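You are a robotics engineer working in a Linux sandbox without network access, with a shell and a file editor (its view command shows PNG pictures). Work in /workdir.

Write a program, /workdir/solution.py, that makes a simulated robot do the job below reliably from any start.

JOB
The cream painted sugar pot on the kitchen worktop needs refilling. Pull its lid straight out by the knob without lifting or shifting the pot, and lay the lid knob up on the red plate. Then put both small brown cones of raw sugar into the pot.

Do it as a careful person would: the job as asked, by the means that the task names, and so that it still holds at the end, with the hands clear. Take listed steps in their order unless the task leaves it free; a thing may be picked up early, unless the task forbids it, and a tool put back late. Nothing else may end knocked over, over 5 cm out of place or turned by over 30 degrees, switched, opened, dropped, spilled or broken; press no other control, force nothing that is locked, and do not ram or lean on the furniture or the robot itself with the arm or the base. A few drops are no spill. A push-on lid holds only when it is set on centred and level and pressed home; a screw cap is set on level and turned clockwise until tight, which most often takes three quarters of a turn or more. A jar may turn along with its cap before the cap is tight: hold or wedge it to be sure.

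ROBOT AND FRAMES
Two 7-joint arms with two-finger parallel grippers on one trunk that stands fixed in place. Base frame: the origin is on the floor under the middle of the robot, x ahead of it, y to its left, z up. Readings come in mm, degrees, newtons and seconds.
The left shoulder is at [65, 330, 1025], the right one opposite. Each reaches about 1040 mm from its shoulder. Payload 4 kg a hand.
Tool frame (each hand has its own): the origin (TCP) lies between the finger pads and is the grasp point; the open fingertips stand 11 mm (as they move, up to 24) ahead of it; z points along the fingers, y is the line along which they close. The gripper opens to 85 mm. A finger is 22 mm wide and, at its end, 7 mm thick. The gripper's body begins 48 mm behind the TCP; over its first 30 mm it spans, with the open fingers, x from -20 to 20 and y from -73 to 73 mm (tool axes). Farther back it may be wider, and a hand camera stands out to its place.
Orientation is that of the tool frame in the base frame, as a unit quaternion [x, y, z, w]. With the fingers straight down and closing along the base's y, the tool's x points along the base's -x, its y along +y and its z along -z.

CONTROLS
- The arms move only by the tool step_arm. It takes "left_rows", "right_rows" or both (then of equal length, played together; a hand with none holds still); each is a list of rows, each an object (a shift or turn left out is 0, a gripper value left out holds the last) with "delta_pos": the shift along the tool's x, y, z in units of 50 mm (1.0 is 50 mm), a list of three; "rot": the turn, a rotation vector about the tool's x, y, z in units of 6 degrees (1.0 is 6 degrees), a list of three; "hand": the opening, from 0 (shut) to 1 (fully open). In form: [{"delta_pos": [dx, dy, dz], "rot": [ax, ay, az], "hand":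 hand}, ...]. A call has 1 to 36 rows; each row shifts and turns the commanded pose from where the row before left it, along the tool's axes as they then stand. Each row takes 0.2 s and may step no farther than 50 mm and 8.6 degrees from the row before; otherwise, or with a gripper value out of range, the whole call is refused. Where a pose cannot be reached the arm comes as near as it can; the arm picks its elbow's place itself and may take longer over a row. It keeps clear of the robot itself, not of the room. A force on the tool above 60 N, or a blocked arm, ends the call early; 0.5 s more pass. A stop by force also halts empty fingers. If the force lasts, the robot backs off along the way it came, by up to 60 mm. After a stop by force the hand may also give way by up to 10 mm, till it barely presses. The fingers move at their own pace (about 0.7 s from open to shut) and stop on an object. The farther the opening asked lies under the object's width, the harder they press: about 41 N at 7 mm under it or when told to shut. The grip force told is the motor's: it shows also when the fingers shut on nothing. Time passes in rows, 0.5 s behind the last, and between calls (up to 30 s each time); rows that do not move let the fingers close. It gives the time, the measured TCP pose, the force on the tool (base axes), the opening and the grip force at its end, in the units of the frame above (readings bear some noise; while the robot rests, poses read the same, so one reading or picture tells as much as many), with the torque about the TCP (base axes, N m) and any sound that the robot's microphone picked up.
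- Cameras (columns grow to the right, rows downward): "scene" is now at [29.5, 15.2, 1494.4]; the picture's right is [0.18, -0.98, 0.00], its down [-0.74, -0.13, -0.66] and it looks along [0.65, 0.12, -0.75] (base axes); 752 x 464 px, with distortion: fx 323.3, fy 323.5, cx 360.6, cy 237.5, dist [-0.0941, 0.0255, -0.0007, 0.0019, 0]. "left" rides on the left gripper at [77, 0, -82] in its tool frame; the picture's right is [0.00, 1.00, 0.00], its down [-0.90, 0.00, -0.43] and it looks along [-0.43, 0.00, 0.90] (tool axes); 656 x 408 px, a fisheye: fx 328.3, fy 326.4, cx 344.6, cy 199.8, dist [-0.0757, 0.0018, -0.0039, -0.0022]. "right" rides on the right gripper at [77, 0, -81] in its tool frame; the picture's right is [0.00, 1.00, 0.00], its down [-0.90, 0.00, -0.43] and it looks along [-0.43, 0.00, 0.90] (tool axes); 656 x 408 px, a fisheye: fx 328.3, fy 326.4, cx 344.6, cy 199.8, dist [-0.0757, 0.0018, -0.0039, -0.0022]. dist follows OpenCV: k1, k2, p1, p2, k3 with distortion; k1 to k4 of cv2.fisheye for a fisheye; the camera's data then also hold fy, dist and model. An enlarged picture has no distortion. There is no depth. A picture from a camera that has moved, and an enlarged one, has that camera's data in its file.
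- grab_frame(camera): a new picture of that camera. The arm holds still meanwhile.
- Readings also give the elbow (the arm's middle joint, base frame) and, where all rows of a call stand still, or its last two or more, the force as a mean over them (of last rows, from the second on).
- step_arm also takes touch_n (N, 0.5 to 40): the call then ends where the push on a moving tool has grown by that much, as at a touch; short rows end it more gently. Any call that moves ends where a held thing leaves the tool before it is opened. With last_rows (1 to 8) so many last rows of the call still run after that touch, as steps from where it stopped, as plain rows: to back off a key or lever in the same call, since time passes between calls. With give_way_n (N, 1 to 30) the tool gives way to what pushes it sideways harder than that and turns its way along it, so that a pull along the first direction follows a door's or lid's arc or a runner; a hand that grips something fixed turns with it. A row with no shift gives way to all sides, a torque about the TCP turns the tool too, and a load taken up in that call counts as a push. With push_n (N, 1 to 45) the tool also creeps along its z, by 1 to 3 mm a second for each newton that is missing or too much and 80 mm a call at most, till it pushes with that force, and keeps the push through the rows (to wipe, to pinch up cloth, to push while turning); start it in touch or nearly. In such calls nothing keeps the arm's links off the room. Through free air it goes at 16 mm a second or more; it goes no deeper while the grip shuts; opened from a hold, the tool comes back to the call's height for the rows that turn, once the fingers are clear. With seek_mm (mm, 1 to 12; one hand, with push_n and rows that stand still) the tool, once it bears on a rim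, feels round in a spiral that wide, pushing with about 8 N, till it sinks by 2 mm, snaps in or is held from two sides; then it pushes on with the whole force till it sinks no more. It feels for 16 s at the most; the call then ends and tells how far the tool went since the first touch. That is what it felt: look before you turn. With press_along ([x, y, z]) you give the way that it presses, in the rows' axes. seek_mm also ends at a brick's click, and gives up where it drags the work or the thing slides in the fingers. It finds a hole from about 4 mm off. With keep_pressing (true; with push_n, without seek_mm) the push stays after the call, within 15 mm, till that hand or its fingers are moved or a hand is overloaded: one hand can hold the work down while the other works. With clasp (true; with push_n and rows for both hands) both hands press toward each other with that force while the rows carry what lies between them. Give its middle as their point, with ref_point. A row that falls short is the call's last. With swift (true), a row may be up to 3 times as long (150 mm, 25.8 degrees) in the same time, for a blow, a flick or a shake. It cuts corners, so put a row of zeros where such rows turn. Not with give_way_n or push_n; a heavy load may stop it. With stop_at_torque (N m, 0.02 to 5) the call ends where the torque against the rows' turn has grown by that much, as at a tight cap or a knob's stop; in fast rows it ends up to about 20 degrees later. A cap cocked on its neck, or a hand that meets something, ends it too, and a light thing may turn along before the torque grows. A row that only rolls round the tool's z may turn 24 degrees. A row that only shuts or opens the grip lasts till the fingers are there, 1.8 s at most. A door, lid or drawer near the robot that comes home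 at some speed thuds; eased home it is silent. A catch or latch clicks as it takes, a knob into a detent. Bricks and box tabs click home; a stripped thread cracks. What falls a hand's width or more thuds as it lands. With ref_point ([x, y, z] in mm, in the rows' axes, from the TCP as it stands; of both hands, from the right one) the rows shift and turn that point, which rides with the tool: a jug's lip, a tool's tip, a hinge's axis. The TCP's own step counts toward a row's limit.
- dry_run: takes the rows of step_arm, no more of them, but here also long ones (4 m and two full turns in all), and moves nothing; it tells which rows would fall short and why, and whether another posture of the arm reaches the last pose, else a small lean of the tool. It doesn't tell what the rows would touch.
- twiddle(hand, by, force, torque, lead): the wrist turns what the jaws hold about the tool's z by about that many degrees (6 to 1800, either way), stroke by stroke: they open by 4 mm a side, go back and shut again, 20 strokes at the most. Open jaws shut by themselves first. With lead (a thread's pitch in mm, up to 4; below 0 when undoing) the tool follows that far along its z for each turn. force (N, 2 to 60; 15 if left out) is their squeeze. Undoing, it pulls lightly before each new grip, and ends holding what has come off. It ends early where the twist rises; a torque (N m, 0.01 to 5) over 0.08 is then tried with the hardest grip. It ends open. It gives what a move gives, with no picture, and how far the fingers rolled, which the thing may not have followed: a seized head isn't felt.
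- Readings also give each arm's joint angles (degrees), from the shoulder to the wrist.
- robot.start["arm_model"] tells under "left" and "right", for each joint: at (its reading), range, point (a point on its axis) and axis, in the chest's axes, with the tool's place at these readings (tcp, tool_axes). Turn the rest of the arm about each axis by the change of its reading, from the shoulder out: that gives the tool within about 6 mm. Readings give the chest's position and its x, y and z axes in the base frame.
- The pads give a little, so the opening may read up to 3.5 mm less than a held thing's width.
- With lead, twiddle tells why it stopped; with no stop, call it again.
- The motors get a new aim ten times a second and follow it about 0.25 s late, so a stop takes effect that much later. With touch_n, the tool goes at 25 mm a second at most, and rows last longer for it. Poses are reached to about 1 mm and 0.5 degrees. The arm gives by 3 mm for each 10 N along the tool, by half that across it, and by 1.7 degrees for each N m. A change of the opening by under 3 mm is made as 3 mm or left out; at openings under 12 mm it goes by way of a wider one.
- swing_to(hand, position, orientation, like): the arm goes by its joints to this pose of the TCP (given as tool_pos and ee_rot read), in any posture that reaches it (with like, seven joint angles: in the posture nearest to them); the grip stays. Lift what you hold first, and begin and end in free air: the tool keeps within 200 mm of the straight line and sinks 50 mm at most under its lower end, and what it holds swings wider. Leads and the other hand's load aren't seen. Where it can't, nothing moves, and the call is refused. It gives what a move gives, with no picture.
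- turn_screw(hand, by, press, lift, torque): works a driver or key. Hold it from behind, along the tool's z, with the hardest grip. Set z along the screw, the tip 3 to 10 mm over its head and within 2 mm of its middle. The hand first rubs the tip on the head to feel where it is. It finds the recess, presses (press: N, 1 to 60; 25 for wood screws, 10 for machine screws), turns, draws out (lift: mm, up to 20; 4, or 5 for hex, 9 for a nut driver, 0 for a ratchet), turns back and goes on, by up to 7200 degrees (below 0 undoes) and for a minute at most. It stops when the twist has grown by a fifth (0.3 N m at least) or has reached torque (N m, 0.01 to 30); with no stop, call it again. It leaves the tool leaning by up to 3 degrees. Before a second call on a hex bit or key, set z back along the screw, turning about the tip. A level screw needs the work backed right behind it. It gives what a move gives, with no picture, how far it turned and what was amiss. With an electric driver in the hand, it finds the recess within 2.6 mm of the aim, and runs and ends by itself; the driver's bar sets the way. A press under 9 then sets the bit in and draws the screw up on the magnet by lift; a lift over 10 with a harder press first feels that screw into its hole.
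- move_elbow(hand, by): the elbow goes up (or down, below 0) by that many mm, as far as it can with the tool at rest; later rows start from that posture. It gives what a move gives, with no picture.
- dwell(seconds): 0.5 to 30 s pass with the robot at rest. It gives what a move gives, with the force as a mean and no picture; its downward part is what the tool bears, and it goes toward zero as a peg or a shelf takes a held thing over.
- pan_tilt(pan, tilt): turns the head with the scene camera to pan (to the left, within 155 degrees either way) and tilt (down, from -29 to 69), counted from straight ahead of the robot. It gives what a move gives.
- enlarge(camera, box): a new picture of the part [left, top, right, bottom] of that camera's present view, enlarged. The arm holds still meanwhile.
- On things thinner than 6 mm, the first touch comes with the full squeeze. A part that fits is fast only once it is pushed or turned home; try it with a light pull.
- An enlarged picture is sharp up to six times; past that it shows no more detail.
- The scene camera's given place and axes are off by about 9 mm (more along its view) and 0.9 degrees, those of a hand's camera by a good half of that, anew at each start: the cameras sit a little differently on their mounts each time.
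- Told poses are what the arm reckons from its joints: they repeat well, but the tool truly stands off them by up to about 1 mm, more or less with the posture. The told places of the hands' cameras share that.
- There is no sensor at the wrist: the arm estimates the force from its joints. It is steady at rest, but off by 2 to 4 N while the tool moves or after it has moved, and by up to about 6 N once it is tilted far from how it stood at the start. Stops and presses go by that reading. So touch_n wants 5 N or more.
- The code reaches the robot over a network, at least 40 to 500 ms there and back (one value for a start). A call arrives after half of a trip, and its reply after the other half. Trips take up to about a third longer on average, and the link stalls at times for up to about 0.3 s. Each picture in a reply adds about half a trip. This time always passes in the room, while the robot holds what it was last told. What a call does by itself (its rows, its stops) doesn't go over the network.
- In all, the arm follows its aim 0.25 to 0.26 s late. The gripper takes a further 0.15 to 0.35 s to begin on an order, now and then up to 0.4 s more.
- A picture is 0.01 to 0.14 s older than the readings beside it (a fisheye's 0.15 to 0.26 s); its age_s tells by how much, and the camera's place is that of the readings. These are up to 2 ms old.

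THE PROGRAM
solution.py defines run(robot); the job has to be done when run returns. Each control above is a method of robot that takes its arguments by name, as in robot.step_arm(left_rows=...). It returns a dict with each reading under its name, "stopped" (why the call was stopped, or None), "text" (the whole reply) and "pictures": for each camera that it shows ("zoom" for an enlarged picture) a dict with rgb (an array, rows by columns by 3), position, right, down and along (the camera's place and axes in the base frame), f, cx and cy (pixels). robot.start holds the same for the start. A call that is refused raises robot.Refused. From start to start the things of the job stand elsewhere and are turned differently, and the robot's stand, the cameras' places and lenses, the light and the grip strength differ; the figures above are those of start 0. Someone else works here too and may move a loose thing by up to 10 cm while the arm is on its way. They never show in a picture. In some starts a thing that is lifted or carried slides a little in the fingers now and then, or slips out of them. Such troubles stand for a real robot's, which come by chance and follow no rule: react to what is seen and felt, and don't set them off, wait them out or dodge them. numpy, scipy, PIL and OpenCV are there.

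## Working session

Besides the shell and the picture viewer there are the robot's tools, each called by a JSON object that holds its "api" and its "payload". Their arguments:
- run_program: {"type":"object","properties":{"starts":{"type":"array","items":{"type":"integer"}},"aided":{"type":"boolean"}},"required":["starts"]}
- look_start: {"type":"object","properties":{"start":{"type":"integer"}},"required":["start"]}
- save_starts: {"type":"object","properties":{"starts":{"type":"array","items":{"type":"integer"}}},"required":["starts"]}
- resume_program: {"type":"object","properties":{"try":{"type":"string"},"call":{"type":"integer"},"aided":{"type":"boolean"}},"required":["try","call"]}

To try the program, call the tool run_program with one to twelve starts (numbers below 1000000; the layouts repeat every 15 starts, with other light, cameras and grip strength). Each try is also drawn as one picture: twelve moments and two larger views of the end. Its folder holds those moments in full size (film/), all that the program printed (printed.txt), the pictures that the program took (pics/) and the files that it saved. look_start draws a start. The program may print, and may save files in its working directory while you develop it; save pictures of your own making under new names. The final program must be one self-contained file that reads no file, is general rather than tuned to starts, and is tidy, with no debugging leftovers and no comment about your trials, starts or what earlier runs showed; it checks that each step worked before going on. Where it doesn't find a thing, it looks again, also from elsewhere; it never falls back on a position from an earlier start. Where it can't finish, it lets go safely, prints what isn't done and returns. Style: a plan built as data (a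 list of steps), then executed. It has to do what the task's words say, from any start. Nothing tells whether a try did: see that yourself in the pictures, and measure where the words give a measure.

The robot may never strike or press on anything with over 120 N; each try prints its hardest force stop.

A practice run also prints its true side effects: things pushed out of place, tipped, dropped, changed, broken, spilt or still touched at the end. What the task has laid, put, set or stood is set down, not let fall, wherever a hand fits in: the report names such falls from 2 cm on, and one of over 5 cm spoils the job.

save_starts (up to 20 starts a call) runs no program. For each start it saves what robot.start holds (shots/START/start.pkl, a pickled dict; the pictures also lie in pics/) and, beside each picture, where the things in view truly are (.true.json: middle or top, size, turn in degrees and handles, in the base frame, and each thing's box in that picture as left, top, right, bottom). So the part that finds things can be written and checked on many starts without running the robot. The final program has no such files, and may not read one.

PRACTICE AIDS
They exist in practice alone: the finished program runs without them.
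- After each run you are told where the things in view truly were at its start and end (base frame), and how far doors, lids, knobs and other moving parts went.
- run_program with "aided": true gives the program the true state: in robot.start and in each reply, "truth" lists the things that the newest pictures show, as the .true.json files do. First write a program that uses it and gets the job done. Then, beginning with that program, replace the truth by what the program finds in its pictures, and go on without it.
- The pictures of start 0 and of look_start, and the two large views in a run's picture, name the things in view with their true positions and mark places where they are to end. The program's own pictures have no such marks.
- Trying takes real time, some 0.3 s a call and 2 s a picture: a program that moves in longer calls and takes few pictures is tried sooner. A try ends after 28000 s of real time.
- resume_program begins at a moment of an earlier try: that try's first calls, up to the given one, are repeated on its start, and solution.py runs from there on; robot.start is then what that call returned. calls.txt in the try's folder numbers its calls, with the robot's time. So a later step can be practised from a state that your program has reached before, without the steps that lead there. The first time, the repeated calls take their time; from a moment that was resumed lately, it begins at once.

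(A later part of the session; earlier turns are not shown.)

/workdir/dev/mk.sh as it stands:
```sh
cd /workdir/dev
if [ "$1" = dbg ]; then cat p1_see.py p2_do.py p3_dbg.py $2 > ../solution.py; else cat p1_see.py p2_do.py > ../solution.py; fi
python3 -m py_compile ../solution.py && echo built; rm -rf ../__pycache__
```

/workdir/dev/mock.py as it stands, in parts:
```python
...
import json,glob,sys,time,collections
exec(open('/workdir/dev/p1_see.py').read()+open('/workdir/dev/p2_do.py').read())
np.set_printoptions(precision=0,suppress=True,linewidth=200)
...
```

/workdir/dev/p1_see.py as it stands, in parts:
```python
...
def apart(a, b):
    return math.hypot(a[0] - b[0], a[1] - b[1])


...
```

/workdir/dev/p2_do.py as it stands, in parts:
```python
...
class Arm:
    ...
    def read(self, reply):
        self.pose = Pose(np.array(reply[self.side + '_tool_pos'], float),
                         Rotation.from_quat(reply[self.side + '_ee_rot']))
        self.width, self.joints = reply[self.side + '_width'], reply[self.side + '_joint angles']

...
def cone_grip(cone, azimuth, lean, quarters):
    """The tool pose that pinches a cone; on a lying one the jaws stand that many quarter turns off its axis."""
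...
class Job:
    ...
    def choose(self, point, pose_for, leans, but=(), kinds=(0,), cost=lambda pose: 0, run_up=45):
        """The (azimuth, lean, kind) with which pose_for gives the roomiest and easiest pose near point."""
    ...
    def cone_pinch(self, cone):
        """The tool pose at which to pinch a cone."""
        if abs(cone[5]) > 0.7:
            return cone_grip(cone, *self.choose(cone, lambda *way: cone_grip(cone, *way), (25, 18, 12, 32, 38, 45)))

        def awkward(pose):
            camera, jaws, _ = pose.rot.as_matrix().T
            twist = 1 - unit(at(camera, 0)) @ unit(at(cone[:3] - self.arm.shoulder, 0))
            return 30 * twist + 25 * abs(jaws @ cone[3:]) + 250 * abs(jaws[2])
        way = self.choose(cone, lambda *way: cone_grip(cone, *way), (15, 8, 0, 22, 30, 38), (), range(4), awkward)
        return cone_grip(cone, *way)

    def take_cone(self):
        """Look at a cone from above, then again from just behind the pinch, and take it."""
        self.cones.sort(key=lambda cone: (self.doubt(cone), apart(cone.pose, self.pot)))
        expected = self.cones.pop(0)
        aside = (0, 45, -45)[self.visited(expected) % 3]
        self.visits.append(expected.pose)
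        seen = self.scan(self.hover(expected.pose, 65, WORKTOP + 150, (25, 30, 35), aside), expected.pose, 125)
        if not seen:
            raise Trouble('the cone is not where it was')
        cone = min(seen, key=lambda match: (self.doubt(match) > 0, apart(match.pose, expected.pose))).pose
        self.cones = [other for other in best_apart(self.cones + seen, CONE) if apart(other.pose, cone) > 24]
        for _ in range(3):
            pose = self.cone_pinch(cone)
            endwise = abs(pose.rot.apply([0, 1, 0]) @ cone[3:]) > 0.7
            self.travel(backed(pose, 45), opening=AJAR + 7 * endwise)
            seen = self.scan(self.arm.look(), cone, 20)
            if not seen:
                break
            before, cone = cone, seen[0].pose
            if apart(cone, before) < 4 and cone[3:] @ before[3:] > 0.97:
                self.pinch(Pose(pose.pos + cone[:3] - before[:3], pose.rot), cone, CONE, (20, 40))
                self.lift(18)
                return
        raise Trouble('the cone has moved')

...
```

View /tmp/v.png

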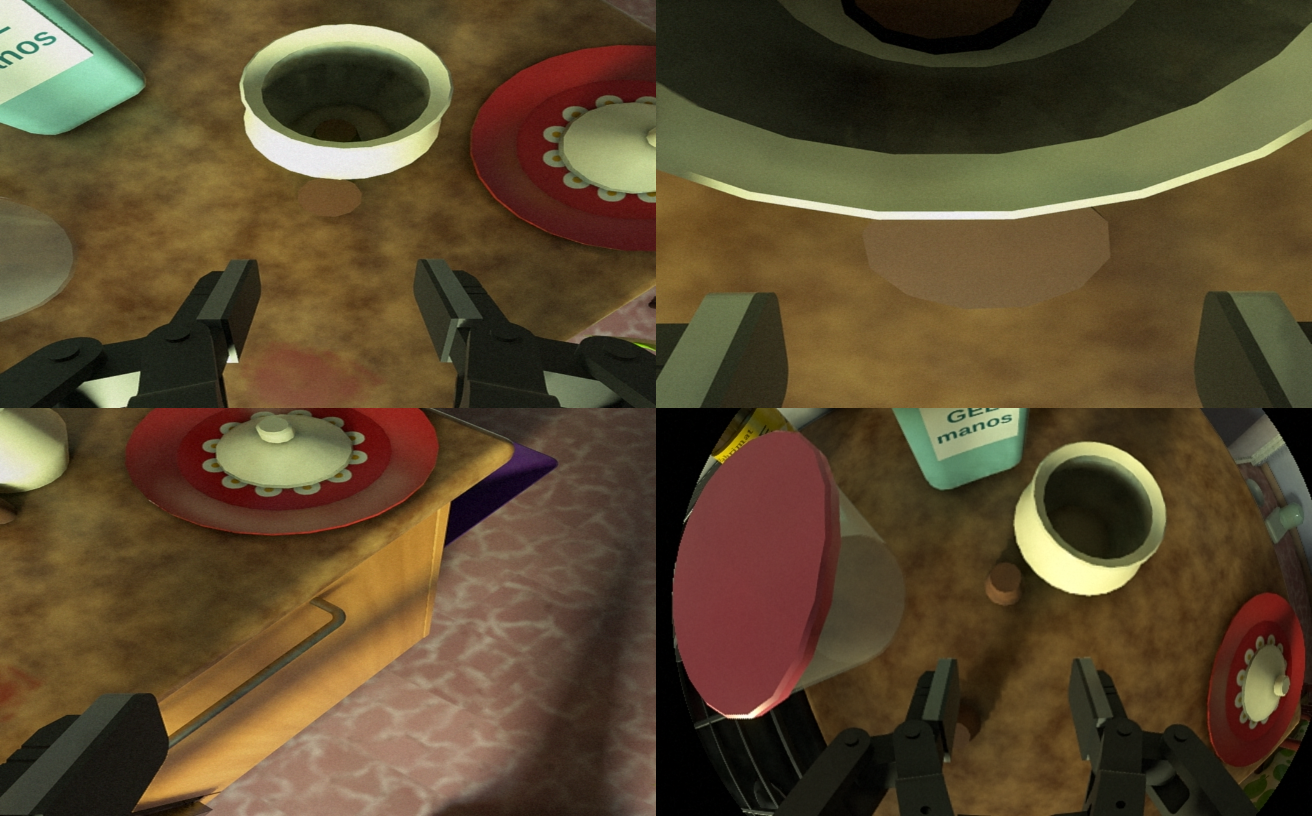

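```bash
cd /workdir/dev; python3 - <<'E'
s=open('p2_do.py').read()
s=s.replace('''            return cone_grip(cone, *self.choose(cone, lambda *way: cone_grip(cone, *way), (25, 18, 12, 32, 38, 45)))
''','''            return cone_grip(cone, *self.choose(cone, lambda *way: cone_grip(cone, *way), (25, 18, 12, 6, 32, 38, 45)))
''')
s=s.replace('''            if not seen:
                break
            before, cone = cone, seen[0].pose
''','''            behind_pot = apart(cone, self.pot) < 85
            if not seen and not behind_pot:
                break
            before, cone = cone, seen[0].pose if seen else cone
''')
open('p2_do.py','w').write(s)
E
export OMP_NUM_THREADS=1; python3 mock.py cone 0 2400; sh mk.sh dbg x6.py
```

```text
54 9 180 [754. 390.] [67, 245, 3443, 208] {'pot': (1, 'cone take')} 
691 1 99 [248. 665.] [118, 320, 281, 122] {'plate': (0, 'cone take')} 
731 11 0 [709. 510.] [78, 132, 3384, 275] {} cone take: there is no room for the hand
891 6 180 [764. 408.] [68, 184, 3423, 225] {'pot': (1, 'cone take')} 
926 11 0 [683. 548.] [125, 89, 3374, 319] {} cone take: there is no room for the hand
951 6 180 [729. 477.] [143, 107, 3395, 301] {'pot': (0, 'cone take')} 
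1050 0 99 [736. 336.] [98, 287, 3497, 120] {'pot': (2, 'cone take'), 'plate': (-1, 'cone take')} 
1071 6 180 [727. 477.] [144, 106, 3396, 301] {'pot': (0, 'cone take')} 
1118 8 99 [637. 480.] [159, 100, 141, 309] {'pot': (2, 'cone take')} 
1241 11 99 [693. 544.] [116, 95, 3370, 312] {'pot': (-1, 'cone take')} 
1316 11 180 [688. 535.] [110, 103, 3380, 305] {'pot': (-3, 'cone take')} 
1552 7 180 [661. 503.] [108, 103, 144, 306] {'pot': (-2, 'cone take'), 'tub': (-2, 'cone take')} 
1914 9 180 [676. 517.] [123, 100, 3401, 342] {'tub': (-4, 'cone take')} 
2361 6 0 [801. 433.] [70, 182, 3380, 246] {'pot': (1, 'cone take'), 'tub': (-2, 'cone take')} 
14 of 2400 cpu [0.14, 0.26, 0.37]
built
```

{"api": "run_program", "payload": {"starts": [234,239,243,244,248,250,251,252], "aided": true}}

```text
start 234: the program ran to its end; ended at 290 s after 214 calls; force stops 0; side effects: none; picture: runs/033_start234/film.png
truly, at the start (base frame, mm): sugar pot lid middle [781.0, 452.0, 1022.0], turned 144.0 degrees; stall plate middle [745.0, 182.0, 918.0], turned 40.0 degrees; small cone of raw sugar middle [692.0, 356.0, 928.0], turned -144.0 degrees; painted sugar pot middle [781.0, 452.0, 956.0], turned 144.0 degrees; small cone of raw sugar middle [602.0, 477.0, 928.0], turned -150.0 degrees; tub lid middle [657.0, 614.0, 1066.0], turned -135.0 degrees; back right burner knob middle [265.0, 463.0, 845.0], turned to -0.0 degrees (shut 0.0, open 160.0); storage tub middle [657.0, 614.0, 985.0], turned -135.0 degrees; front right burner knob middle [194.0, 534.0, 845.0], turned to 0.0 degrees (shut 0.0, open 160.0)
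truly, at the end (base frame, mm): sugar pot lid middle [745.0, 180.0, 936.0], turned 122.0 degrees; stall plate middle [745.0, 182.0, 918.0], turned 40.0 degrees; small cone of raw sugar middle [784.0, 465.0, 935.0], turned -125.0 degrees; painted sugar pot middle [780.0, 452.0, 956.0], turned 145.0 degrees; small cone of raw sugar middle [776.0, 437.0, 932.0], turned -165.0 degrees; tub lid middle [657.0, 614.0, 1066.0], turned -135.0 degrees; storage tub middle [657.0, 614.0, 985.0], turned -135.0 degrees; hand gel pump middle [808.0, 554.0, 1172.0], slid to -0.0 (shut 0.0, open 14.0); jar of mayonnaise middle [304.0, -502.0, 845.0], turned -115.0 degrees; back right burner knob middle [265.0, 463.0, 845.0], turned to -0.0 degrees (shut 0.0, open 160.0)
truly, parts that move: back right burner knob turns from 0 (shut) to 160 (open) degrees: -0 at the start, -0 to -0 on the way, -0 at the end; front right burner knob turns from 0 (shut) to 160 (open) degrees: 0 at the start, 0 to 0 on the way, 0 at the end; hand gel pump slides from 0 (shut) to 14 (open) mm: -0 at the start, -0 to -0 on the way, -0 at the end
cycle: the cone has moved
Done: the lid lies on the plate and both cones are in the pot.

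start 239: the program ran to its end; ended at 925 s after 587 calls; force stops 0; side effects: none; picture: runs/033_start239/film.png
truly, at the start (base frame, mm): sugar pot lid middle [733.0, 351.0, 1022.0], turned -135.0 degrees; stall plate middle [725.0, 174.0, 918.0], turned -135.0 degrees; small cone of raw sugar middle [593.0, 271.0, 928.0], turned 78.0 degrees; painted sugar pot middle [733.0, 351.0, 956.0], turned -135.0 degrees; small cone of raw sugar middle [614.0, 382.0, 928.0], turned -79.0 degrees; tub lid middle [605.0, 563.0, 1066.0], turned -135.0 degrees; back right burner knob middle [265.0, 463.0, 845.0], turned to -0.0 degrees (shut 0.0, open 160.0); storage tub middle [605.0, 563.0, 985.0], turned -135.0 degrees; front right burner knob middle [194.0, 534.0, 845.0], turned to 0.0 degrees (shut 0.0, open 160.0)
truly, at the end (base frame, mm): sugar pot lid middle [726.0, 174.0, 936.0], turned -150.0 degrees; stall plate middle [726.0, 174.0, 918.0], turned -135.0 degrees; painted sugar pot middle [716.0, 341.0, 956.0], turned -132.0 degrees; tub lid middle [605.0, 563.0, 1066.0], turned -135.0 degrees; storage tub middle [605.0, 563.0, 985.0], turned -135.0 degrees; jar of mayonnaise middle [304.0, -502.0, 845.0], turned -115.0 degrees; back right burner knob middle [265.0, 463.0, 845.0], turned to -0.0 degrees (shut 0.0, open 160.0); hand gel bottle middle [771.0, 514.0, 1020.0], turned -41.0 degrees
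truly, parts that move: back right burner knob turns from 0 (shut) to 160 (open) degrees: -0 at the start, -0 to -0 on the way, -0 at the end; front right burner knob turns from 0 (shut) to 160 (open) degrees: 0 at the start, 0 to 0 on the way, 0 at the end; hand gel pump slides from 0 (shut) to 14 (open) mm: -0 at the start, -0 to -0 on the way, -0 at the end; back middle burner knob turns from 0 (shut) to 160 (open) degrees: 0 at the start, 0 to 0 on the way, 0 at the end
cycle: the cone has moved
cycle: the fingers met something on the way down
cycle: the fingers met something on the way down
cycle: it slipped out of the fingers
cycle: the fingers met something on the way down
put the first cone into the pot: no new cone shows in the pot
put the first cone into the pot: no new cone shows in the pot
cycle: the cone is not where it was
cycle: the cone is not where it was
cycle: the cone is not where it was
cycle: the cone is not where it was
cycle: the cone is not where it was
cycle: the cone is not where it was
Not done: cycle; cycle; put the second cone into the pot; see that the lid still lies on the plate; take the hand clear; end

start 243: the program ran to its end; ended at 258 s after 218 calls; force stops 0; side effects: none; picture: runs/033_start243/film.png
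truly, at the start (base frame, mm): sugar pot lid middle [738.0, 420.0, 1022.0], turned -114.0 degrees; stall plate middle [775.0, 168.0, 918.0], turned -148.0 degrees; small cone of raw sugar middle [572.0, 289.0, 928.0], turned -102.0 degrees; painted sugar pot middle [738.0, 420.0, 956.0], turned -114.0 degrees; small cone of raw sugar middle [479.0, 424.0, 928.0], turned -61.0 degrees; tub lid middle [622.0, 580.0, 1066.0], turned -135.0 degrees; back right burner knob middle [265.0, 463.0, 845.0], turned to -0.0 degrees (shut 0.0, open 160.0); storage tub middle [622.0, 580.0, 985.0], turned -135.0 degrees; hand gel pump middle [774.0, 519.0, 1172.0], slid to -0.0 (shut 0.0, open 14.0); front right burner knob middle [194.0, 534.0, 845.0], turned to 0.0 degrees (shut 0.0, open 160.0)
truly, at the end (base frame, mm): sugar pot lid middle [775.0, 170.0, 936.0], turned -134.0 degrees; stall plate middle [775.0, 168.0, 918.0], turned -148.0 degrees; small cone of raw sugar middle [727.0, 432.0, 928.0], turned -18.0 degrees; painted sugar pot middle [738.0, 420.0, 956.0], turned -114.0 degrees; small cone of raw sugar middle [759.0, 415.0, 939.0], turned -65.0 degrees; tub lid middle [622.0, 580.0, 1066.0], turned -135.0 degrees; hand gel pump middle [774.0, 519.0, 1172.0], slid to -0.0 (shut 0.0, open 14.0); storage tub middle [622.0, 580.0, 985.0], turned -135.0 degrees; jar of mayonnaise middle [304.0, -502.0, 845.0], turned -115.0 degrees; hand gel bottle middle [785.0, 530.0, 1020.0], turned -45.0 degrees; back right burner knob middle [265.0, 463.0, 845.0], turned to -0.0 degrees (shut 0.0, open 160.0)
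truly, parts that move: back right burner knob turns from 0 (shut) to 160 (open) degrees: -0 at the start, -0 to -0 on the way, -0 at the end; hand gel pump slides from 0 (shut) to 14 (open) mm: -0 at the start, -0 to -0 on the way, -0 at the end; front right burner knob turns from 0 (shut) to 160 (open) degrees: 0 at the start, 0 to 0 on the way, 0 at the end; back middle burner knob turns from 0 (shut) to 160 (open) degrees: 0 at the start, 0 to 0 on the way, 0 at the end
cycle: the cone has moved
Done: the lid lies on the plate and both cones are in the pot.

start 244: the program ran to its end; ended at 559 s after 513 calls; force stops 0; side effects: none; picture: runs/033_start244/film.png
truly, at the start (base frame, mm): sugar pot lid middle [768.0, 386.0, 1022.0], turned -135.0 degrees; stall plate middle [761.0, 209.0, 918.0], turned -135.0 degrees; small cone of raw sugar middle [614.0, 306.0, 928.0], turned -139.0 degrees; painted sugar pot middle [768.0, 386.0, 956.0], turned -135.0 degrees; small cone of raw sugar middle [557.0, 395.0, 928.0], turned -171.0 degrees; back right burner knob middle [300.0, 498.0, 845.0], turned to -0.0 degrees (shut 0.0, open 160.0)
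truly, at the end (base frame, mm): sugar pot lid middle [763.0, 210.0, 936.0], turned -149.0 degrees; stall plate middle [761.0, 209.0, 918.0], turned -135.0 degrees; small cone of raw sugar middle [702.0, 205.0, 930.0], turned -35.0 degrees; painted sugar pot middle [768.0, 387.0, 956.0], turned -135.0 degrees; tub lid middle [641.0, 598.0, 1066.0], turned -135.0 degrees; jar of mayonnaise middle [340.0, -467.0, 845.0], turned -115.0 degrees; storage tub middle [641.0, 598.0, 985.0], turned -135.0 degrees; back right burner knob middle [300.0, 498.0, 845.0], turned to -0.0 degrees (shut 0.0, open 160.0); hand gel bottle middle [803.0, 549.0, 1020.0], turned -45.0 degrees
truly, parts that move: back right burner knob turns from 0 (shut) to 160 (open) degrees: -0 at the start, -0 to -0 on the way, -0 at the end; hand gel pump slides from 0 (shut) to 14 (open) mm: -0 at the start, -0 to -0 on the way, -0 at the end; front right burner knob turns from 0 (shut) to 160 (open) degrees: 0 at the start, 0 to 0 on the way, 0 at the end
cycle: the cone has moved
cycle: there is no room for the hand
cycle: there is no room for the hand
cycle: there is no room for the hand
cycle: there is no room for the hand
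cycle: there is no room for the hand
cycle: there is no room for the hand
cycle: the cone is not where it was
cycle: there is no room for the hand
cycle: there is no room for the hand
cycle: the cone is not where it was
cycle: the cone is not where it was
Not done: cycle; cycle; put the second cone into the pot; see that the lid still lies on the plate; take the hand clear; end

start 248: the program ran to its end; ended at 291 s after 233 calls; force stops 0; side effects: none; picture: runs/033_start248/film.png
truly, at the start (base frame, mm): sugar pot lid middle [749.0, 367.0, 1022.0], turned -135.0 degrees; stall plate middle [742.0, 190.0, 918.0], turned -135.0 degrees; small cone of raw sugar middle [535.0, 260.0, 928.0], turned 62.0 degrees; painted sugar pot middle [749.0, 367.0, 956.0], turned -135.0 degrees; small cone of raw sugar middle [546.0, 475.0, 928.0], turned 46.0 degrees; tub lid middle [621.0, 579.0, 1066.0], turned -135.0 degrees; back right burner knob middle [265.0, 463.0, 845.0], turned to -0.0 degrees (shut 0.0, open 160.0); storage tub middle [621.0, 579.0, 985.0], turned -135.0 degrees; front right burner knob middle [194.0, 534.0, 845.0], turned to 0.0 degrees (shut 0.0, open 160.0); hand gel pump middle [773.0, 518.0, 1172.0], slid to -0.0 (shut 0.0, open 14.0)
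truly, at the end (base frame, mm): sugar pot lid middle [742.0, 191.0, 936.0], turned -148.0 degrees; stall plate middle [742.0, 188.0, 918.0], turned -135.0 degrees; small cone of raw sugar middle [757.0, 377.0, 929.0], turned 2.0 degrees; painted sugar pot middle [749.0, 368.0, 956.0], turned -135.0 degrees; small cone of raw sugar middle [746.0, 351.0, 928.0], turned 63.0 degrees; tub lid middle [621.0, 579.0, 1066.0], turned -135.0 degrees; hand gel pump middle [773.0, 518.0, 1172.0], slid to -0.0 (shut 0.0, open 14.0); storage tub middle [621.0, 579.0, 985.0], turned -135.0 degrees; jar of mayonnaise middle [304.0, -502.0, 845.0], turned -115.0 degrees; back right burner knob middle [265.0, 463.0, 845.0], turned to -0.0 degrees (shut 0.0, open 160.0); hand gel bottle middle [784.0, 530.0, 1020.0], turned -45.0 degrees
truly, parts that move: back right burner knob turns from 0 (shut) to 160 (open) degrees: -0 at the start, -0 to -0 on the way, -0 at the end; front right burner knob turns from 0 (shut) to 160 (open) degrees: 0 at the start, 0 to 0 on the way, 0 at the end; hand gel pump slides from 0 (shut) to 14 (open) mm: -0 at the start, -0 to -0 on the way, -0 at the end; back middle burner knob turns from 0 (shut) to 160 (open) degrees: 0 at the start, 0 to 0 on the way, 0 at the end
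lay the lid on the plate: it slipped out of the fingers
cycle: it slipped out of the fingers
Done: the lid lies on the plate and both cones are in the pot.

start 250: the program ran to its end; ended at 317 s after 202 calls; force stops 0; side effects: none; picture: runs/033_start250/film.png
truly, at the start (base frame, mm): sugar pot lid middle [875.0, 400.0, 1022.0], turned -53.0 degrees; stall plate middle [788.0, 206.0, 918.0], turned -138.0 degrees; small cone of raw sugar middle [516.0, 424.0, 928.0], turned 141.0 degrees; painted sugar pot middle [875.0, 400.0, 956.0], turned -53.0 degrees; small cone of raw sugar middle [666.0, 354.0, 928.0], turned 103.0 degrees; back right burner knob middle [336.0, 463.0, 845.0], turned to -0.0 degrees (shut 0.0, open 160.0); front right burner knob middle [265.0, 534.0, 845.0], turned to 0.0 degrees (shut 0.0, open 160.0); tub lid middle [687.0, 614.0, 1066.0], turned -135.0 degrees; back middle burner knob middle [191.0, 608.0, 845.0], turned to 0.0 degrees (shut 0.0, open 160.0); storage tub middle [687.0, 614.0, 985.0], turned -135.0 degrees
truly, at the end (base frame, mm): sugar pot lid middle [788.0, 206.0, 936.0], turned -68.0 degrees; stall plate middle [788.0, 206.0, 918.0], turned -138.0 degrees; small cone of raw sugar middle [870.0, 422.0, 935.0], turned 52.0 degrees; painted sugar pot middle [876.0, 401.0, 956.0], turned -53.0 degrees; small cone of raw sugar middle [894.0, 400.0, 928.0], turned -11.0 degrees; tub lid middle [687.0, 614.0, 1066.0], turned -135.0 degrees; hand gel pump middle [838.0, 554.0, 1172.0], slid to -0.0 (shut 0.0, open 14.0); storage tub middle [687.0, 614.0, 985.0], turned -135.0 degrees; jar of mayonnaise middle [375.0, -502.0, 845.0], turned -115.0 degrees; back right burner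 knob middle [336.0, 463.0, 845.0], turned to -0.0 degrees (shut 0.0, open 160.0); hand gel bottle middle [849.0, 565.0, 1020.0], turned -45.0 degrees
truly, parts that move: back right burner knob turns from 0 (shut) to 160 (open) degrees: -0 at the start, -0 to -0 on the way, -0 at the end; front right burner knob turns from 0 (shut) to 160 (open) degrees: 0 at the start, 0 to 0 on the way, 0 at the end; back middle burner knob turns from 0 (shut) to 160 (open) degrees: 0 at the start, 0 to 0 on the way, 0 at the end; hand gel pump slides from 0 (shut) to 14 (open) mm: -0 at the start, -0 to -0 on the way, -0 at the end
Done: the lid lies on the plate and both cones are in the pot.

start 251: the program ran to its end; ended at 301 s after 242 calls; force stops 0; side effects: none; picture: runs/033_start251/film.png
truly, at the start (base frame, mm): sugar pot lid middle [753.0, 445.0, 1022.0], turned 47.0 degrees; stall plate middle [786.0, 246.0, 918.0], turned -135.0 degrees; small cone of raw sugar middle [650.0, 407.0, 928.0], turned 60.0 degrees; painted sugar pot middle [753.0, 445.0, 956.0], turned 47.0 degrees; small cone of raw sugar middle [611.0, 528.0, 928.0], turned -44.0 degrees; back right burner knob middle [300.0, 498.0, 845.0], turned to -0.0 degrees (shut 0.0, open 160.0); tub lid middle [666.0, 635.0, 1066.0], turned -135.0 degrees; front right burner knob middle [229.0, 569.0, 845.0], turned to 0.0 degrees (shut 0.0, open 160.0)
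truly, at the end (base frame, mm): sugar pot lid middle [785.0, 247.0, 936.0], turned 31.0 degrees; stall plate middle [786.0, 246.0, 918.0], turned -135.0 degrees; small cone of raw sugar middle [779.0, 449.0, 944.0], turned 68.0 degrees; painted sugar pot middle [753.0, 444.0, 956.0], turned 47.0 degrees; small cone of raw sugar middle [743.0, 442.0, 928.0], turned 101.0 degrees; tub lid middle [642.0, 667.0, 1066.0], turned -148.0 degrees; jar of mayonnaise middle [340.0, -467.0, 845.0], turned -115.0 degrees; hand gel pump middle [817.0, 574.0, 1172.0], slid to -0.0 (shut 0.0, open 14.0); back right burner knob middle [300.0, 498.0, 845.0], turned to -0.0 degrees (shut 0.0, open 160.0); storage tub middle [642.0, 667.0, 985.0], turned -148.0 degrees
truly, parts that move: back right burner knob turns from 0 (shut) to 160 (open) degrees: -0 at the start, -0 to -0 on the way, -0 at the end; front right burner knob turns from 0 (shut) to 160 (open) degrees: 0 at the start, 0 to 0 on the way, 0 at the end; hand gel pump slides from 0 (shut) to 14 (open) mm: -0 at the start, -0 to -0 on the way, -0 at the end
cycle: the cone has moved
cycle: the fingers did not get a proper hold
Done: the lid lies on the plate and both cones are in the pot.

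start 252: the program ran to its end; ended at 296 s after 254 calls; force stops 0; side effects: none; picture: runs/033_start252/film.png
truly, at the start (base frame, mm): sugar pot lid middle [775.0, 393.0, 1022.0], turned -135.0 degrees; stall plate middle [735.0, 197.0, 918.0], turned -48.0 degrees; small cone of raw sugar middle [583.0, 449.0, 928.0], turned 146.0 degrees; painted sugar pot middle [775.0, 393.0, 956.0], turned -135.0 degrees; small cone of raw sugar middle [551.0, 313.0, 928.0], turned -180.0 degrees; back right burner knob middle [300.0, 498.0, 845.0], turned to -0.0 degrees (shut 0.0, open 160.0)
truly, at the end (base frame, mm): sugar pot lid middle [735.0, 198.0, 936.0], turned -151.0 degrees; stall plate middle [736.0, 196.0, 918.0], turned -47.0 degrees; small cone of raw sugar middle [790.0, 393.0, 932.0], turned 126.0 degrees; painted sugar pot middle [775.0, 394.0, 956.0], turned -135.0 degrees; small cone of raw sugar middle [761.0, 380.0, 932.0], turned -110.0 degrees; tub lid middle [648.0, 605.0, 1066.0], turned -135.0 degrees; jar of mayonnaise middle [340.0, -467.0, 845.0], turned -115.0 degrees; hand gel pump middle [799.0, 545.0, 1172.0], slid to -0.0 (shut 0.0, open 14.0); storage tub middle [648.0, 605.0, 985.0], turned -135.0 degrees; back right burner knob middle [300.0, 498.0, 845.0], turned to -0.0 degrees (shut 0.0, open 160.0)
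truly, parts that move: back right burner knob turns from 0 (shut) to 160 (open) degrees: -0 at the start, -0 to -0 on the way, -0 at the end; hand gel pump slides from 0 (shut) to 14 (open) mm: -0 at the start, -0 to -0 on the way, -0 at the end; front right burner knob turns from 0 (shut) to 160 (open) degrees: 0 at the start, 0 to 0 on the way, 0 at the end
cycle: the cone has moved
put the first cone into the pot: no new cone shows in the pot
cycle: it slipped out of the fingers
Done: the lid lies on the plate and both cones are in the pot.
```

```bash
cd /workdir/dev; ls; cat mk.sh; wc -l p1_see.py p2_do.py; cat p1_see.py
```

```text
base.py
c1.py
c2.py
data.py
ds.py
e1.py
e2.py
e3.py
e4.py
e5.py
ev.py
ev1.py
ev2.py
ev3.py
ev4.py
ev5.py
ev6.py
ev7.py
events.py
f1.py
f2.py
f3.py
geo.py
jj.py
k1.py
k2.py
k3.py
k4.py
lg.py
m1.py
mk.sh
mk1.py
mk2.py
mock.py
mont.py
p1_see.py
p1_v1.bak
p1_v2.bak
p2_do.py
p2_v1.bak
p2_v2.bak
p2_v3.bak
p3_dbg.py
quiet.py
sm.py
t1.py
t2.py
t3.py
v1.py
v2.py
vis.py
w1.py
w10.py
w11.py
w12.py
w13.py
w2.py
w3.py
w4.py
w5.py
w6.py
w7.py
w8.py
w9.py
x1.py
x2.py
x3.py
x4.py
x5.py
x6.py
x7.py
cd /workdir/dev
if [ "$1" = dbg ]; then cat p1_see.py p2_do.py p3_dbg.py $2 > ../solution.py; else cat p1_see.py p2_do.py > ../solution.py; fi
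python3 -m py_compile ../solution.py && echo built; rm -rf ../__pycache__
  371 p1_see.py
  786 p2_do.py
 1157 total
"""Refill the sugar pot: lid onto the red plate, then both sugar cones into the pot.

Lengths are in mm and angles in degrees, in the robot's base frame unless said otherwise.
Things are found by matching the outlines of their known shapes to the pictures.
"""
import itertools
import math
from collections import namedtuple

import cv2
import numpy as np
from scipy.spatial.transform import Rotation

UP = np.array([0.0, 0.0, 1.0])
WORKTOP = 910.0                     # height of the kitchen's worktop
RIM = WORKTOP + 92                  # height of the pot's rim
HEADROOM = WORKTOP + 435            # the wrist stays below this under the wall cabinet
CAMERA = np.array([77.0, 0, -82])   # the hand camera's nominal place in the tool frame
FULL, AJAR = 85.0, 46.0             # openings of the gripper
TIP = 24.0                          # the fingertips' lead over the TCP when they hold a small thing
WRIST = np.array([0, 0, -310.0])    # the wrist in the tool frame
SHOULDERS = {'left': np.array([65.0, 330, 1025]), 'right': np.array([65.0, -330, 1025])}

# ---------------------------------------------------------------- the things

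# A tint is the pair log(red / green), log(blue / green). These hold for a camera with no colour cast.
FINGER_TINT, WORKTOP_TINT, ROOM_TINT = (-0.09, -0.26), (0.26, -0.66), (-0.07, -0.21)

# Ranges of the tint's two parts (of the first with mix times the second added), and a least green.
Colour = namedtuple('Colour', 'red blue least mix', defaults=[0])
RED = Colour((0.78, 3.0), (-0.7, 0.2), 0)
CREAM = Colour((-0.22, 0.14), (-0.6, -0.05), 45)
PALE = Colour((-0.22, 0.14), (-0.6, 0.05), 45)
SUGAR = Colour((0.045, 0.21), (-1.0, -0.3), 12, 0.33)
OCHRE = Colour((0.15, 0.55), (-0.85, -0.4), 12)
PINK = Colour((0.33, 0.85), (-0.17, 0.17), 40)
TEAL = Colour((-0.9, -0.14), (-0.35, 0.1), 40)

# A turned solid. profile: (radius, height, weight of that ring's edge) from bottom to top;
# body: (radius, height) of rings that show its colour; least: the least score of a match.
Shape = namedtuple('Shape', 'profile body colour least')
PLATE = Shape([(0, 15, 0), (99, 15, 0), (99, 17, 1), (70, 6, 0.6), (0, 6, 0)],
              [(63, 6), (82, 11)], RED, 0.22)
SHUT_POT = Shape([(0, 0, 0), (31, 0, 1), (51.5, 40, 1), (40, 87, 0), (44.4, 93, 0), (44.4, 95, 1),
                  (10.9, 118, 0), (10.9, 129, 1), (8.85, 132, 1), (0, 132, 0)],
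                 [(20, 15), (38, 45), (30, 95)], CREAM, 0.3)
OPEN_POT = Shape([(0, 91, 0), (43.6, 91, 0), (43.6, 92, 1), (35.3, 88, 1), (35.2, 87, 0), (0, 87, 0)],
                 [(39.5, 90)], CREAM, 0.22)
LID = Shape([(0, 0, 0), (44.4, 0, 0), (44.4, 3, 1), (10.9, 26, 0), (10.9, 37, 1.5), (8.85, 40, 3), (0, 40, 0)],
            [(20, 20), (36, 9)], CREAM, 0.28)
UPSET_LID = Shape([(0, 0, 0), (44.4, 0, 1), (44.4, 3, 1), (10.9, 26, 0), (0, 26, 0)],
                  [(15, 8), (34, 4)], PALE, 0.36)
CONE = Shape([(0, -18, 0), (16.7, -18, 1), (10.8, 18, 1.5), (0, 18, 0)],
             [(12, -12), (4, 0), (8, 13)], SUGAR, 0.35)
TUB = Shape([(0, 150, 0), (75, 150, 1), (75, 162, 1), (0, 162, 0)], [(30, 162), (62, 162)], PINK, 0.2)
BOTTLE = Shape([(0, 0, 0), (42, 0, 1), (42, 210, 0), (0, 210, 0)], [(24, 8), (24, 30), (24, 160)], TEAL, 0.1)

# pose: the place of the shape's origin and the direction of its axis, six numbers.
Match = namedtuple('Match', 'pose score')


def unit(v):
    return v / (np.linalg.norm(v, axis=-1, keepdims=True) + 1e-9)


def heading(angle):
    return np.array([math.cos(math.radians(angle)), math.sin(math.radians(angle)), 0.0])


def bearing(v):
    return math.degrees(math.atan2(v[1], v[0]))


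def at(point, z):
    return np.array([point[0], point[1], z], float)


def apart(a, b):
    return math.hypot(a[0] - b[0], a[1] - b[1])


# ---------------------------------------------------------------- seeing

def tint(rgb):
    return np.log((rgb[..., 0] + 4) / (rgb[..., 1] + 4)), np.log((rgb[..., 2] + 4) / (rgb[..., 1] + 4))


class Picture:
    """A picture with its camera; gains undo its colour cast, and eye replaces the camera's told place."""

    def __init__(self, data, gains=1, eye=None, shrink=1):
        self.rgb = np.asarray(data['rgb'] * gains, np.float32)
        self.rgb = np.where(data['rgb'] > 250, np.maximum(self.rgb, self.rgb[..., 1:2]), self.rgb)
        if shrink != 1:
            self.rgb = cv2.resize(self.rgb, None, fx=1 / shrink, fy=1 / shrink, interpolation=cv2.INTER_AREA)
        self.eye = np.array(data['position'] if eye is None else eye, float)
        self.axes = np.array([data['right'], data['down'], data['along']], float)
        self.focal = np.array([data['f'], data.get('fy', data['f'])]) / shrink
        self.middle = (np.array([data['cx'], data['cy']]) + 0.5) / shrink - 0.5
        self.model, self.dist = data.get('model'), data.get('dist')
        self.smooth = cv2.GaussianBlur(self.rgb, (0, 0), 0.8)
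        self.fields = {}

    def project(self, points):
        local = (points - self.eye) @ self.axes.T
        xy, z, k = local[..., :2], local[..., 2:], self.dist
        if self.model == 'fisheye':
            r = np.linalg.norm(xy, axis=-1, keepdims=True) + 1e-9
            t = np.minimum(np.arctan2(r, z), 1.4)
            t2 = t * t
            xy = xy / r * t * (1 + t2 * (k[0] + t2 * (k[1] + t2 * (k[2] + t2 * k[3]))))
        else:
            xy = np.clip(xy / np.maximum(z, 1e-3), -5, 5)
            if k is not None:
                a, b = xy[..., :1], xy[..., 1:]
                r2 = a * a + b * b
                skew = [2 * k[2] * a * b + k[3] * (r2 + 2 * a * a), k[2] * (r2 + 2 * b * b) + 2 * k[3] * a * b]
                xy = xy * (1 + r2 * (k[0] + r2 * (k[1] + r2 * k[4]))) + np.concatenate(skew, -1)
        return xy * self.focal + self.middle

    def pixel_size(self, point):
        return np.linalg.norm(point - self.eye) / self.focal[0]

    def in_line(self, point, z):
        """The place at height z on the line of sight to point."""
        return self.eye + (point[:3] - self.eye) * (z - self.eye[2]) / (point[2] - self.eye[2])

    def sample(self, field, pixels):
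        flat = np.clip(pixels.reshape(-1, 2), -10, 5000).astype(np.float32)
        grid = np.pad(flat, ((0, -len(flat) % 512), (0, 0))).reshape(-1, 512, 2)
        values = cv2.remap(field, grid, None, cv2.INTER_LINEAR).reshape((-1,) + field.shape[2:])
        return values[:len(flat)].reshape(pixels.shape[:-1] + field.shape[2:])

    def colours(self, points):
        return self.sample(self.smooth, self.project(points))

    def mask(self, colour):
        if colour not in self.fields:
            (r0, r1), (b0, b1), least, mix = colour
            r, b = tint(self.smooth)
            r = r + mix * b
            inside = (r < r1) & (b > b0) & (b < b1) & (self.smooth[..., 1] > least)
            self.fields[colour] = (inside * np.clip((r - r0) / 0.04, 0, 1)).astype(np.float32)
        return self.fields[colour]

    def edges(self, spread):
        """Each edge's doubled angle as a vector, the longer the sharper it stands out from its surroundings."""
        if 0 not in self.fields:
            red, green, blue = cv2.split(np.log(self.smooth + 12))
            layers = cv2.merge([(red + green + blue) / 3, 2.5 * (red - green), 1.75 * (blue - green)])
            gx, gy = cv2.Scharr(layers, -1, 1, 0) / 32, cv2.Scharr(layers, -1, 0, 1) / 32
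            energy = (gx * gx + gy * gy).sum(-1) + 1e-12
            strength = np.sqrt(energy)
            sharp = np.tanh(strength / (cv2.GaussianBlur(strength, (0, 0), 4) + 0.01) / 1.5)
            doubled = np.dstack([(gx * gx - gy * gy).sum(-1), (2 * gx * gy).sum(-1)])
            self.fields[0] = doubled * (sharp / energy)[..., None]
        if spread not in self.fields:
            self.fields[spread] = cv2.GaussianBlur(self.fields[0], (0, 0), spread)
        return self.fields[spread]

    def edge_score(self, points, tangents, weights, spread):
        """How well edges of the picture run along the given curves, for each set of curves."""
        pixels = self.project(points)
        du, dv = np.moveaxis(unit(self.project(points + tangents) - pixels), -1, 0)
        edge = self.sample(self.edges(spread), pixels)
        along = edge[..., 0] * (dv * dv - du * du) - edge[..., 1] * 2 * du * dv
        return (along * weights).sum(-1) / (weights.sum(-1) + 1e-9)


def white_balance(colours, true_tint):
    """The gains for red, green and blue that give the colours, on the whole, their true tint."""
    red, blue = true_tint - np.median(tint(colours[(colours[..., 1] > 10) & (colours.max(-1) < 245)]), axis=1)
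    return np.exp([red, 0, blue])


def spokes(poses, eye, count):
    """Directions round each pose's axis, counted from the side of the eye: outward and along the ring."""
    origin, axis = poses[:, :3], unit(poses[:, 3:])
    sideways = unit(np.cross(axis, eye - origin + 1e-3))
    toward = np.cross(sideways, axis)
    angles = np.arange(count)[:, None] * 2 * np.pi / count
    cos, sin = np.cos(angles), np.sin(angles)
    return cos * toward[:, None] + sin * sideways[:, None], cos * sideways[:, None] - sin * toward[:, None]


def outline(shape, poses, eye, count):
    """Points, tangents and weights of the rings and flanks that a shape shows to the eye."""
    radius, height, weight = np.array(shape.profile, float).T
    rise, inward = np.diff(height), -np.diff(radius)
    origin, axis = poses[:, :3], unit(poses[:, 3:])
    outward, around = spokes(poses, eye, count)
    above = ((eye - origin) * axis).sum(-1, keepdims=True)
    beside = ((eye - origin)[:, None] * outward).sum(-1)
    facing = [rise[i] * (beside - radius[i]) + inward[i] * (above - height[i]) > 0 for i in range(len(rise))]
    parts = []
    for i in np.flatnonzero(weight):
        convex = rise[i - 1] * inward[i] > inward[i - 1] * rise[i]
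        seen = facing[i - 1] | facing[i] if convex else facing[i - 1] & facing[i]
        parts.append(((origin + height[i] * axis)[:, None] + radius[i] * outward, around,
                      seen * weight[i] * 2 * np.pi * radius[i] / count))
    shares = np.linspace(0.1, 0.9, count // 5)[:, None]
    for i in np.flatnonzero(rise > 8):
        cos = np.clip((radius[i] - inward[i] * (above - height[i]) / rise[i]) / (beside[:, :1] + 1e-6), -1, 1)
        for side in (-1, 1):
            out = cos * outward[:, 0] + side * np.sqrt(1 - cos * cos) * around[:, 0]
            foot, flank = origin + height[i] * axis + radius[i] * out, rise[i] * axis - inward[i] * out
            length = (abs(cos) < 1) * np.linalg.norm(np.cross(flank, unit(foot - eye)), axis=-1, keepdims=True)
            parts.append((foot[:, None] + shares * flank[:, None], unit(flank)[:, None].repeat(len(shares), 1),
                          length.repeat(len(shares), 1) / len(shares)))
    return [np.concatenate(part, 1) for part in zip(*parts)]


def colour_share(picture, shape, poses):
    origin, axis = poses[:, None, :3], unit(poses[:, None, 3:])
    outward, _ = spokes(poses, picture.eye, 8)
    points = np.concatenate([origin + h * axis + r * outward for r, h in shape.body], 1)
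    return picture.sample(picture.mask(shape.colour), picture.project(points)).mean(-1)


def rate(pictures, shape, poses, spread, count=48):
    """The mean score of each pose: its outline's fit, times the share of its body that has the right colour."""
    scores = np.zeros(len(poses))
    for first in range(0, len(poses), 5000):
        chosen = np.arange(first, min(first + 5000, len(poses)))
        for picture in pictures:
            share = colour_share(picture, shape, poses[chosen])
            chosen, share = chosen[share > 0.3], share[share > 0.3]
            if not len(chosen):
                break
            scores[chosen] += share * picture.edge_score(*outline(shape, poses[chosen], picture.eye, count), spread)
    return scores / len(pictures)


def lattice(*ranges):
    return np.stack(np.meshgrid(*ranges, indexing='ij'), -1).reshape(-1, len(ranges))


def patch(centre):
    """Points on a level square of 160 mm round centre."""
    line = np.arange(-80, 81, 8)
    return centre + lattice(line, line, [0])


def climb(score, start, steps):
    """Pattern search for the best score(values, spread), from blurred edges to sharp ones."""
    best = np.array(start, float)
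    moves = lattice(*[(0, -step, step) if step else (0,) for step in steps])
    for spread, scale in ((3, 2), (1.5, 1), (0.8, 0.5), (0.8, 0.25)):
        for _ in range(15):
            scores = score(best + moves * scale, spread)
            best = best + moves[np.argmax(scores)] * scale
            if np.argmax(scores) == 0:
                break
    return Match(best, float(scores.max()))


def refine(pictures, shape, pose, lift=0.0, tilt=0.0):
    """Fit a pose sideways, and in height and tilt where steps for those are given."""
    step = pictures[0].pixel_size(pose[:3])
    steps = np.r_[step, step, lift, tilt * (np.arange(3) != np.argmax(abs(pose[3:])))]
    best = climb(lambda poses, spread: rate(pictures, shape, poses, spread), pose, steps)
    return Match(np.r_[best.pose[:3], unit(best.pose[3:])], best.score)


def search(pictures, shape, centre, reach, axes=(UP,), count=1, lift=0.0, tilt=0.0, taken=()):
    """The best matches of a shape at the height of centre, within reach of it and off the places taken."""
    pixel = pictures[0].pixel_size(centre)
    step = max(2.5 * pixel, min(reach / 60, 2.5))
    line = np.arange(-(reach // step), reach // step + 1) * step
    places = lattice(line, line, [0])
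    places = places[np.linalg.norm(places, axis=1) <= reach] + centre
    for place in taken:
        places = places[np.linalg.norm(places[:, :2] - place[:2], axis=1) > 65]
    poses = np.concatenate([np.c_[places, np.tile(axis, (len(places), 1))] for axis in axes])
    scores = rate(pictures, shape, poses, round(0.6 * step / pixel, 1), 20)
    matches = []
    while len(matches) < count + 2 and scores.max(initial=0) > 0:
        pose = poses[np.argmax(scores)]
        scores[np.linalg.norm(poses[:, :3] - pose[:3], axis=1) < 20] = 0
        matches.append(refine(pictures, shape, pose, lift, tilt))
    return best_apart(matches, shape)[:count]


def best_apart(matches, shape):
    """The matches that are good enough, the best first, without those that overlap a better one."""
    kept = []
    for match in sorted(matches, key=lambda match: -match.score):
        if match.score >= shape.least and all(apart(match.pose, other.pose) > 24 for other in kept):
            kept.append(match)
    return kept


def find(pictures, shape, centre, reach):
    """The place of an upright shape on the worktop by its best match in the pictures, or None."""
    matches = [match for picture in pictures for match in search([picture], shape, at(centre, WORKTOP), reach)]
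    return best_apart(matches, shape)[0].pose[:3] if matches else None


def tilted(angle, count):
    """Axes all round that are tilted from the upright by angle."""
    sin, cos = math.sin(math.radians(angle)), math.cos(math.radians(angle))
    return [sin * heading(turn) + cos * UP for turn in np.arange(count) * 360 / count]


def find_cones(picture, centre, reach, ground):
    """Matches of the cones that stand, stand on their head or lie at the height ground within reach of centre."""
    kinds = [(18, [UP], 0), (18, [-UP], 0), (13.8, tilted(99.3, 18), 0.03)]
    return best_apart([match for height, axes, tilt in kinds
                       for match in search([picture], CONE, at(centre, ground + height), reach, axes, 3, tilt=tilt)], CONE)


def underside(shape, pose):
    """The height of a shape's lowest point."""
    return pose[2] + min(h * pose[5] - r * math.hypot(pose[3], pose[4]) for r, h, _ in shape.profile)


def slant(pose):
    """By how much a pose's axis is tilted from the upright."""
    return math.degrees(math.atan2(math.hypot(pose[3], pose[4]), pose[5]))


def find_lid(pictures, centre, reach, taken):
    """The pose of the lid within reach of centre, or None; low down it is sought only off the places taken.

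    It is sought on the pot where centre lies that high, and overturned where two pictures can tell how it leans.
    """
    kinds = [(LID, RIM, 0, [UP], ())] if centre[2] > RIM - 20 else []
    kinds.append((LID, WORKTOP + 4, 0, [UP, *tilted(16, 6)], taken))
    if len(pictures) > 1:
        kinds.append((UPSET_LID, WORKTOP + 4, 30, [-UP, *tilted(134, 18)], taken))
    matches = []
    for shape, support, height, axes, skipped in kinds:
        found = search(pictures, shape, at(centre, support + height), reach, axes, 2, 1.0, 0.02, skipped)
        matches += [match for match in found
                    if abs(underside(LID, match.pose) - support) < 16 and not 35 < slant(match.pose) < 90]
        if any(match.score > 0.42 and slant(match.pose) < 4 for match in matches):
            break
    return max(matches, key=lambda match: match.score).pose if matches else None


def sugar_area(picture, pot):
    """How many square millimetres of the pot's mouth show something browner than its wall."""
    line = np.arange(-32.0, 33.0)
    mouth = lattice(line, line, [0])
    mouth = mouth[np.linalg.norm(mouth, axis=1) < 32] + pot + 87 * UP
    rgb = picture.sample(cv2.GaussianBlur(picture.rgb, (0, 0), 1.5), picture.project(mouth))
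    redness = np.log((rgb[:, 0] + 2) / (rgb[:, 1] + 2))
    return int((redness > np.percentile(redness, 35) + 0.24).sum())


def camera_mount(shots):
    """The hand camera's place in the tool frame, from the edges of the fully open fingers, or None.

    shots: (picture, tool rotation) of pictures taken with the fingers fully open.
    """
    y, z = FULL / 2, 10.5
    edges = [((11, y + 1, z), (11, y + 6.5, z), 4), ((11, y + 7, z - 1), (11, y + 7, z - 36), 8),
             ((8, y, z), (-8, y, z), 6), ((-11, y, z - 4), (-11, y, z - 34), 8),
             ((11, y + 2, z - 37.5), (11, y + 6.5, z - 37.5), 3), ((11, y + 1.4, z - 2), (11, y + 1.4, z - 36), 6)]
    lines = [np.linspace(a, b, n) * [1, side, 1] for a, b, n in edges for side in (1, -1)]
    points = np.concatenate(lines)
    tangents = np.concatenate([unit(np.gradient(line, axis=0)) for line in lines])

    def score(mounts, spread):
        return np.mean([picture.edge_score(picture.eye + (points - mounts[:, None]) @ rot.as_matrix().T,
                                           rot.apply(tangents), np.ones(len(points)), spread)
                        for picture, rot in shots], axis=0)

    mounts = CAMERA + lattice(np.arange(-16, 17), np.arange(-16, 17), np.arange(-22, 23, 2))
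    best = climb(score, mounts[np.argmax(score(mounts, 1.5))], (0.5, 0.5, 0.5))
    return best.pose if best.score > 0.25 else None
```

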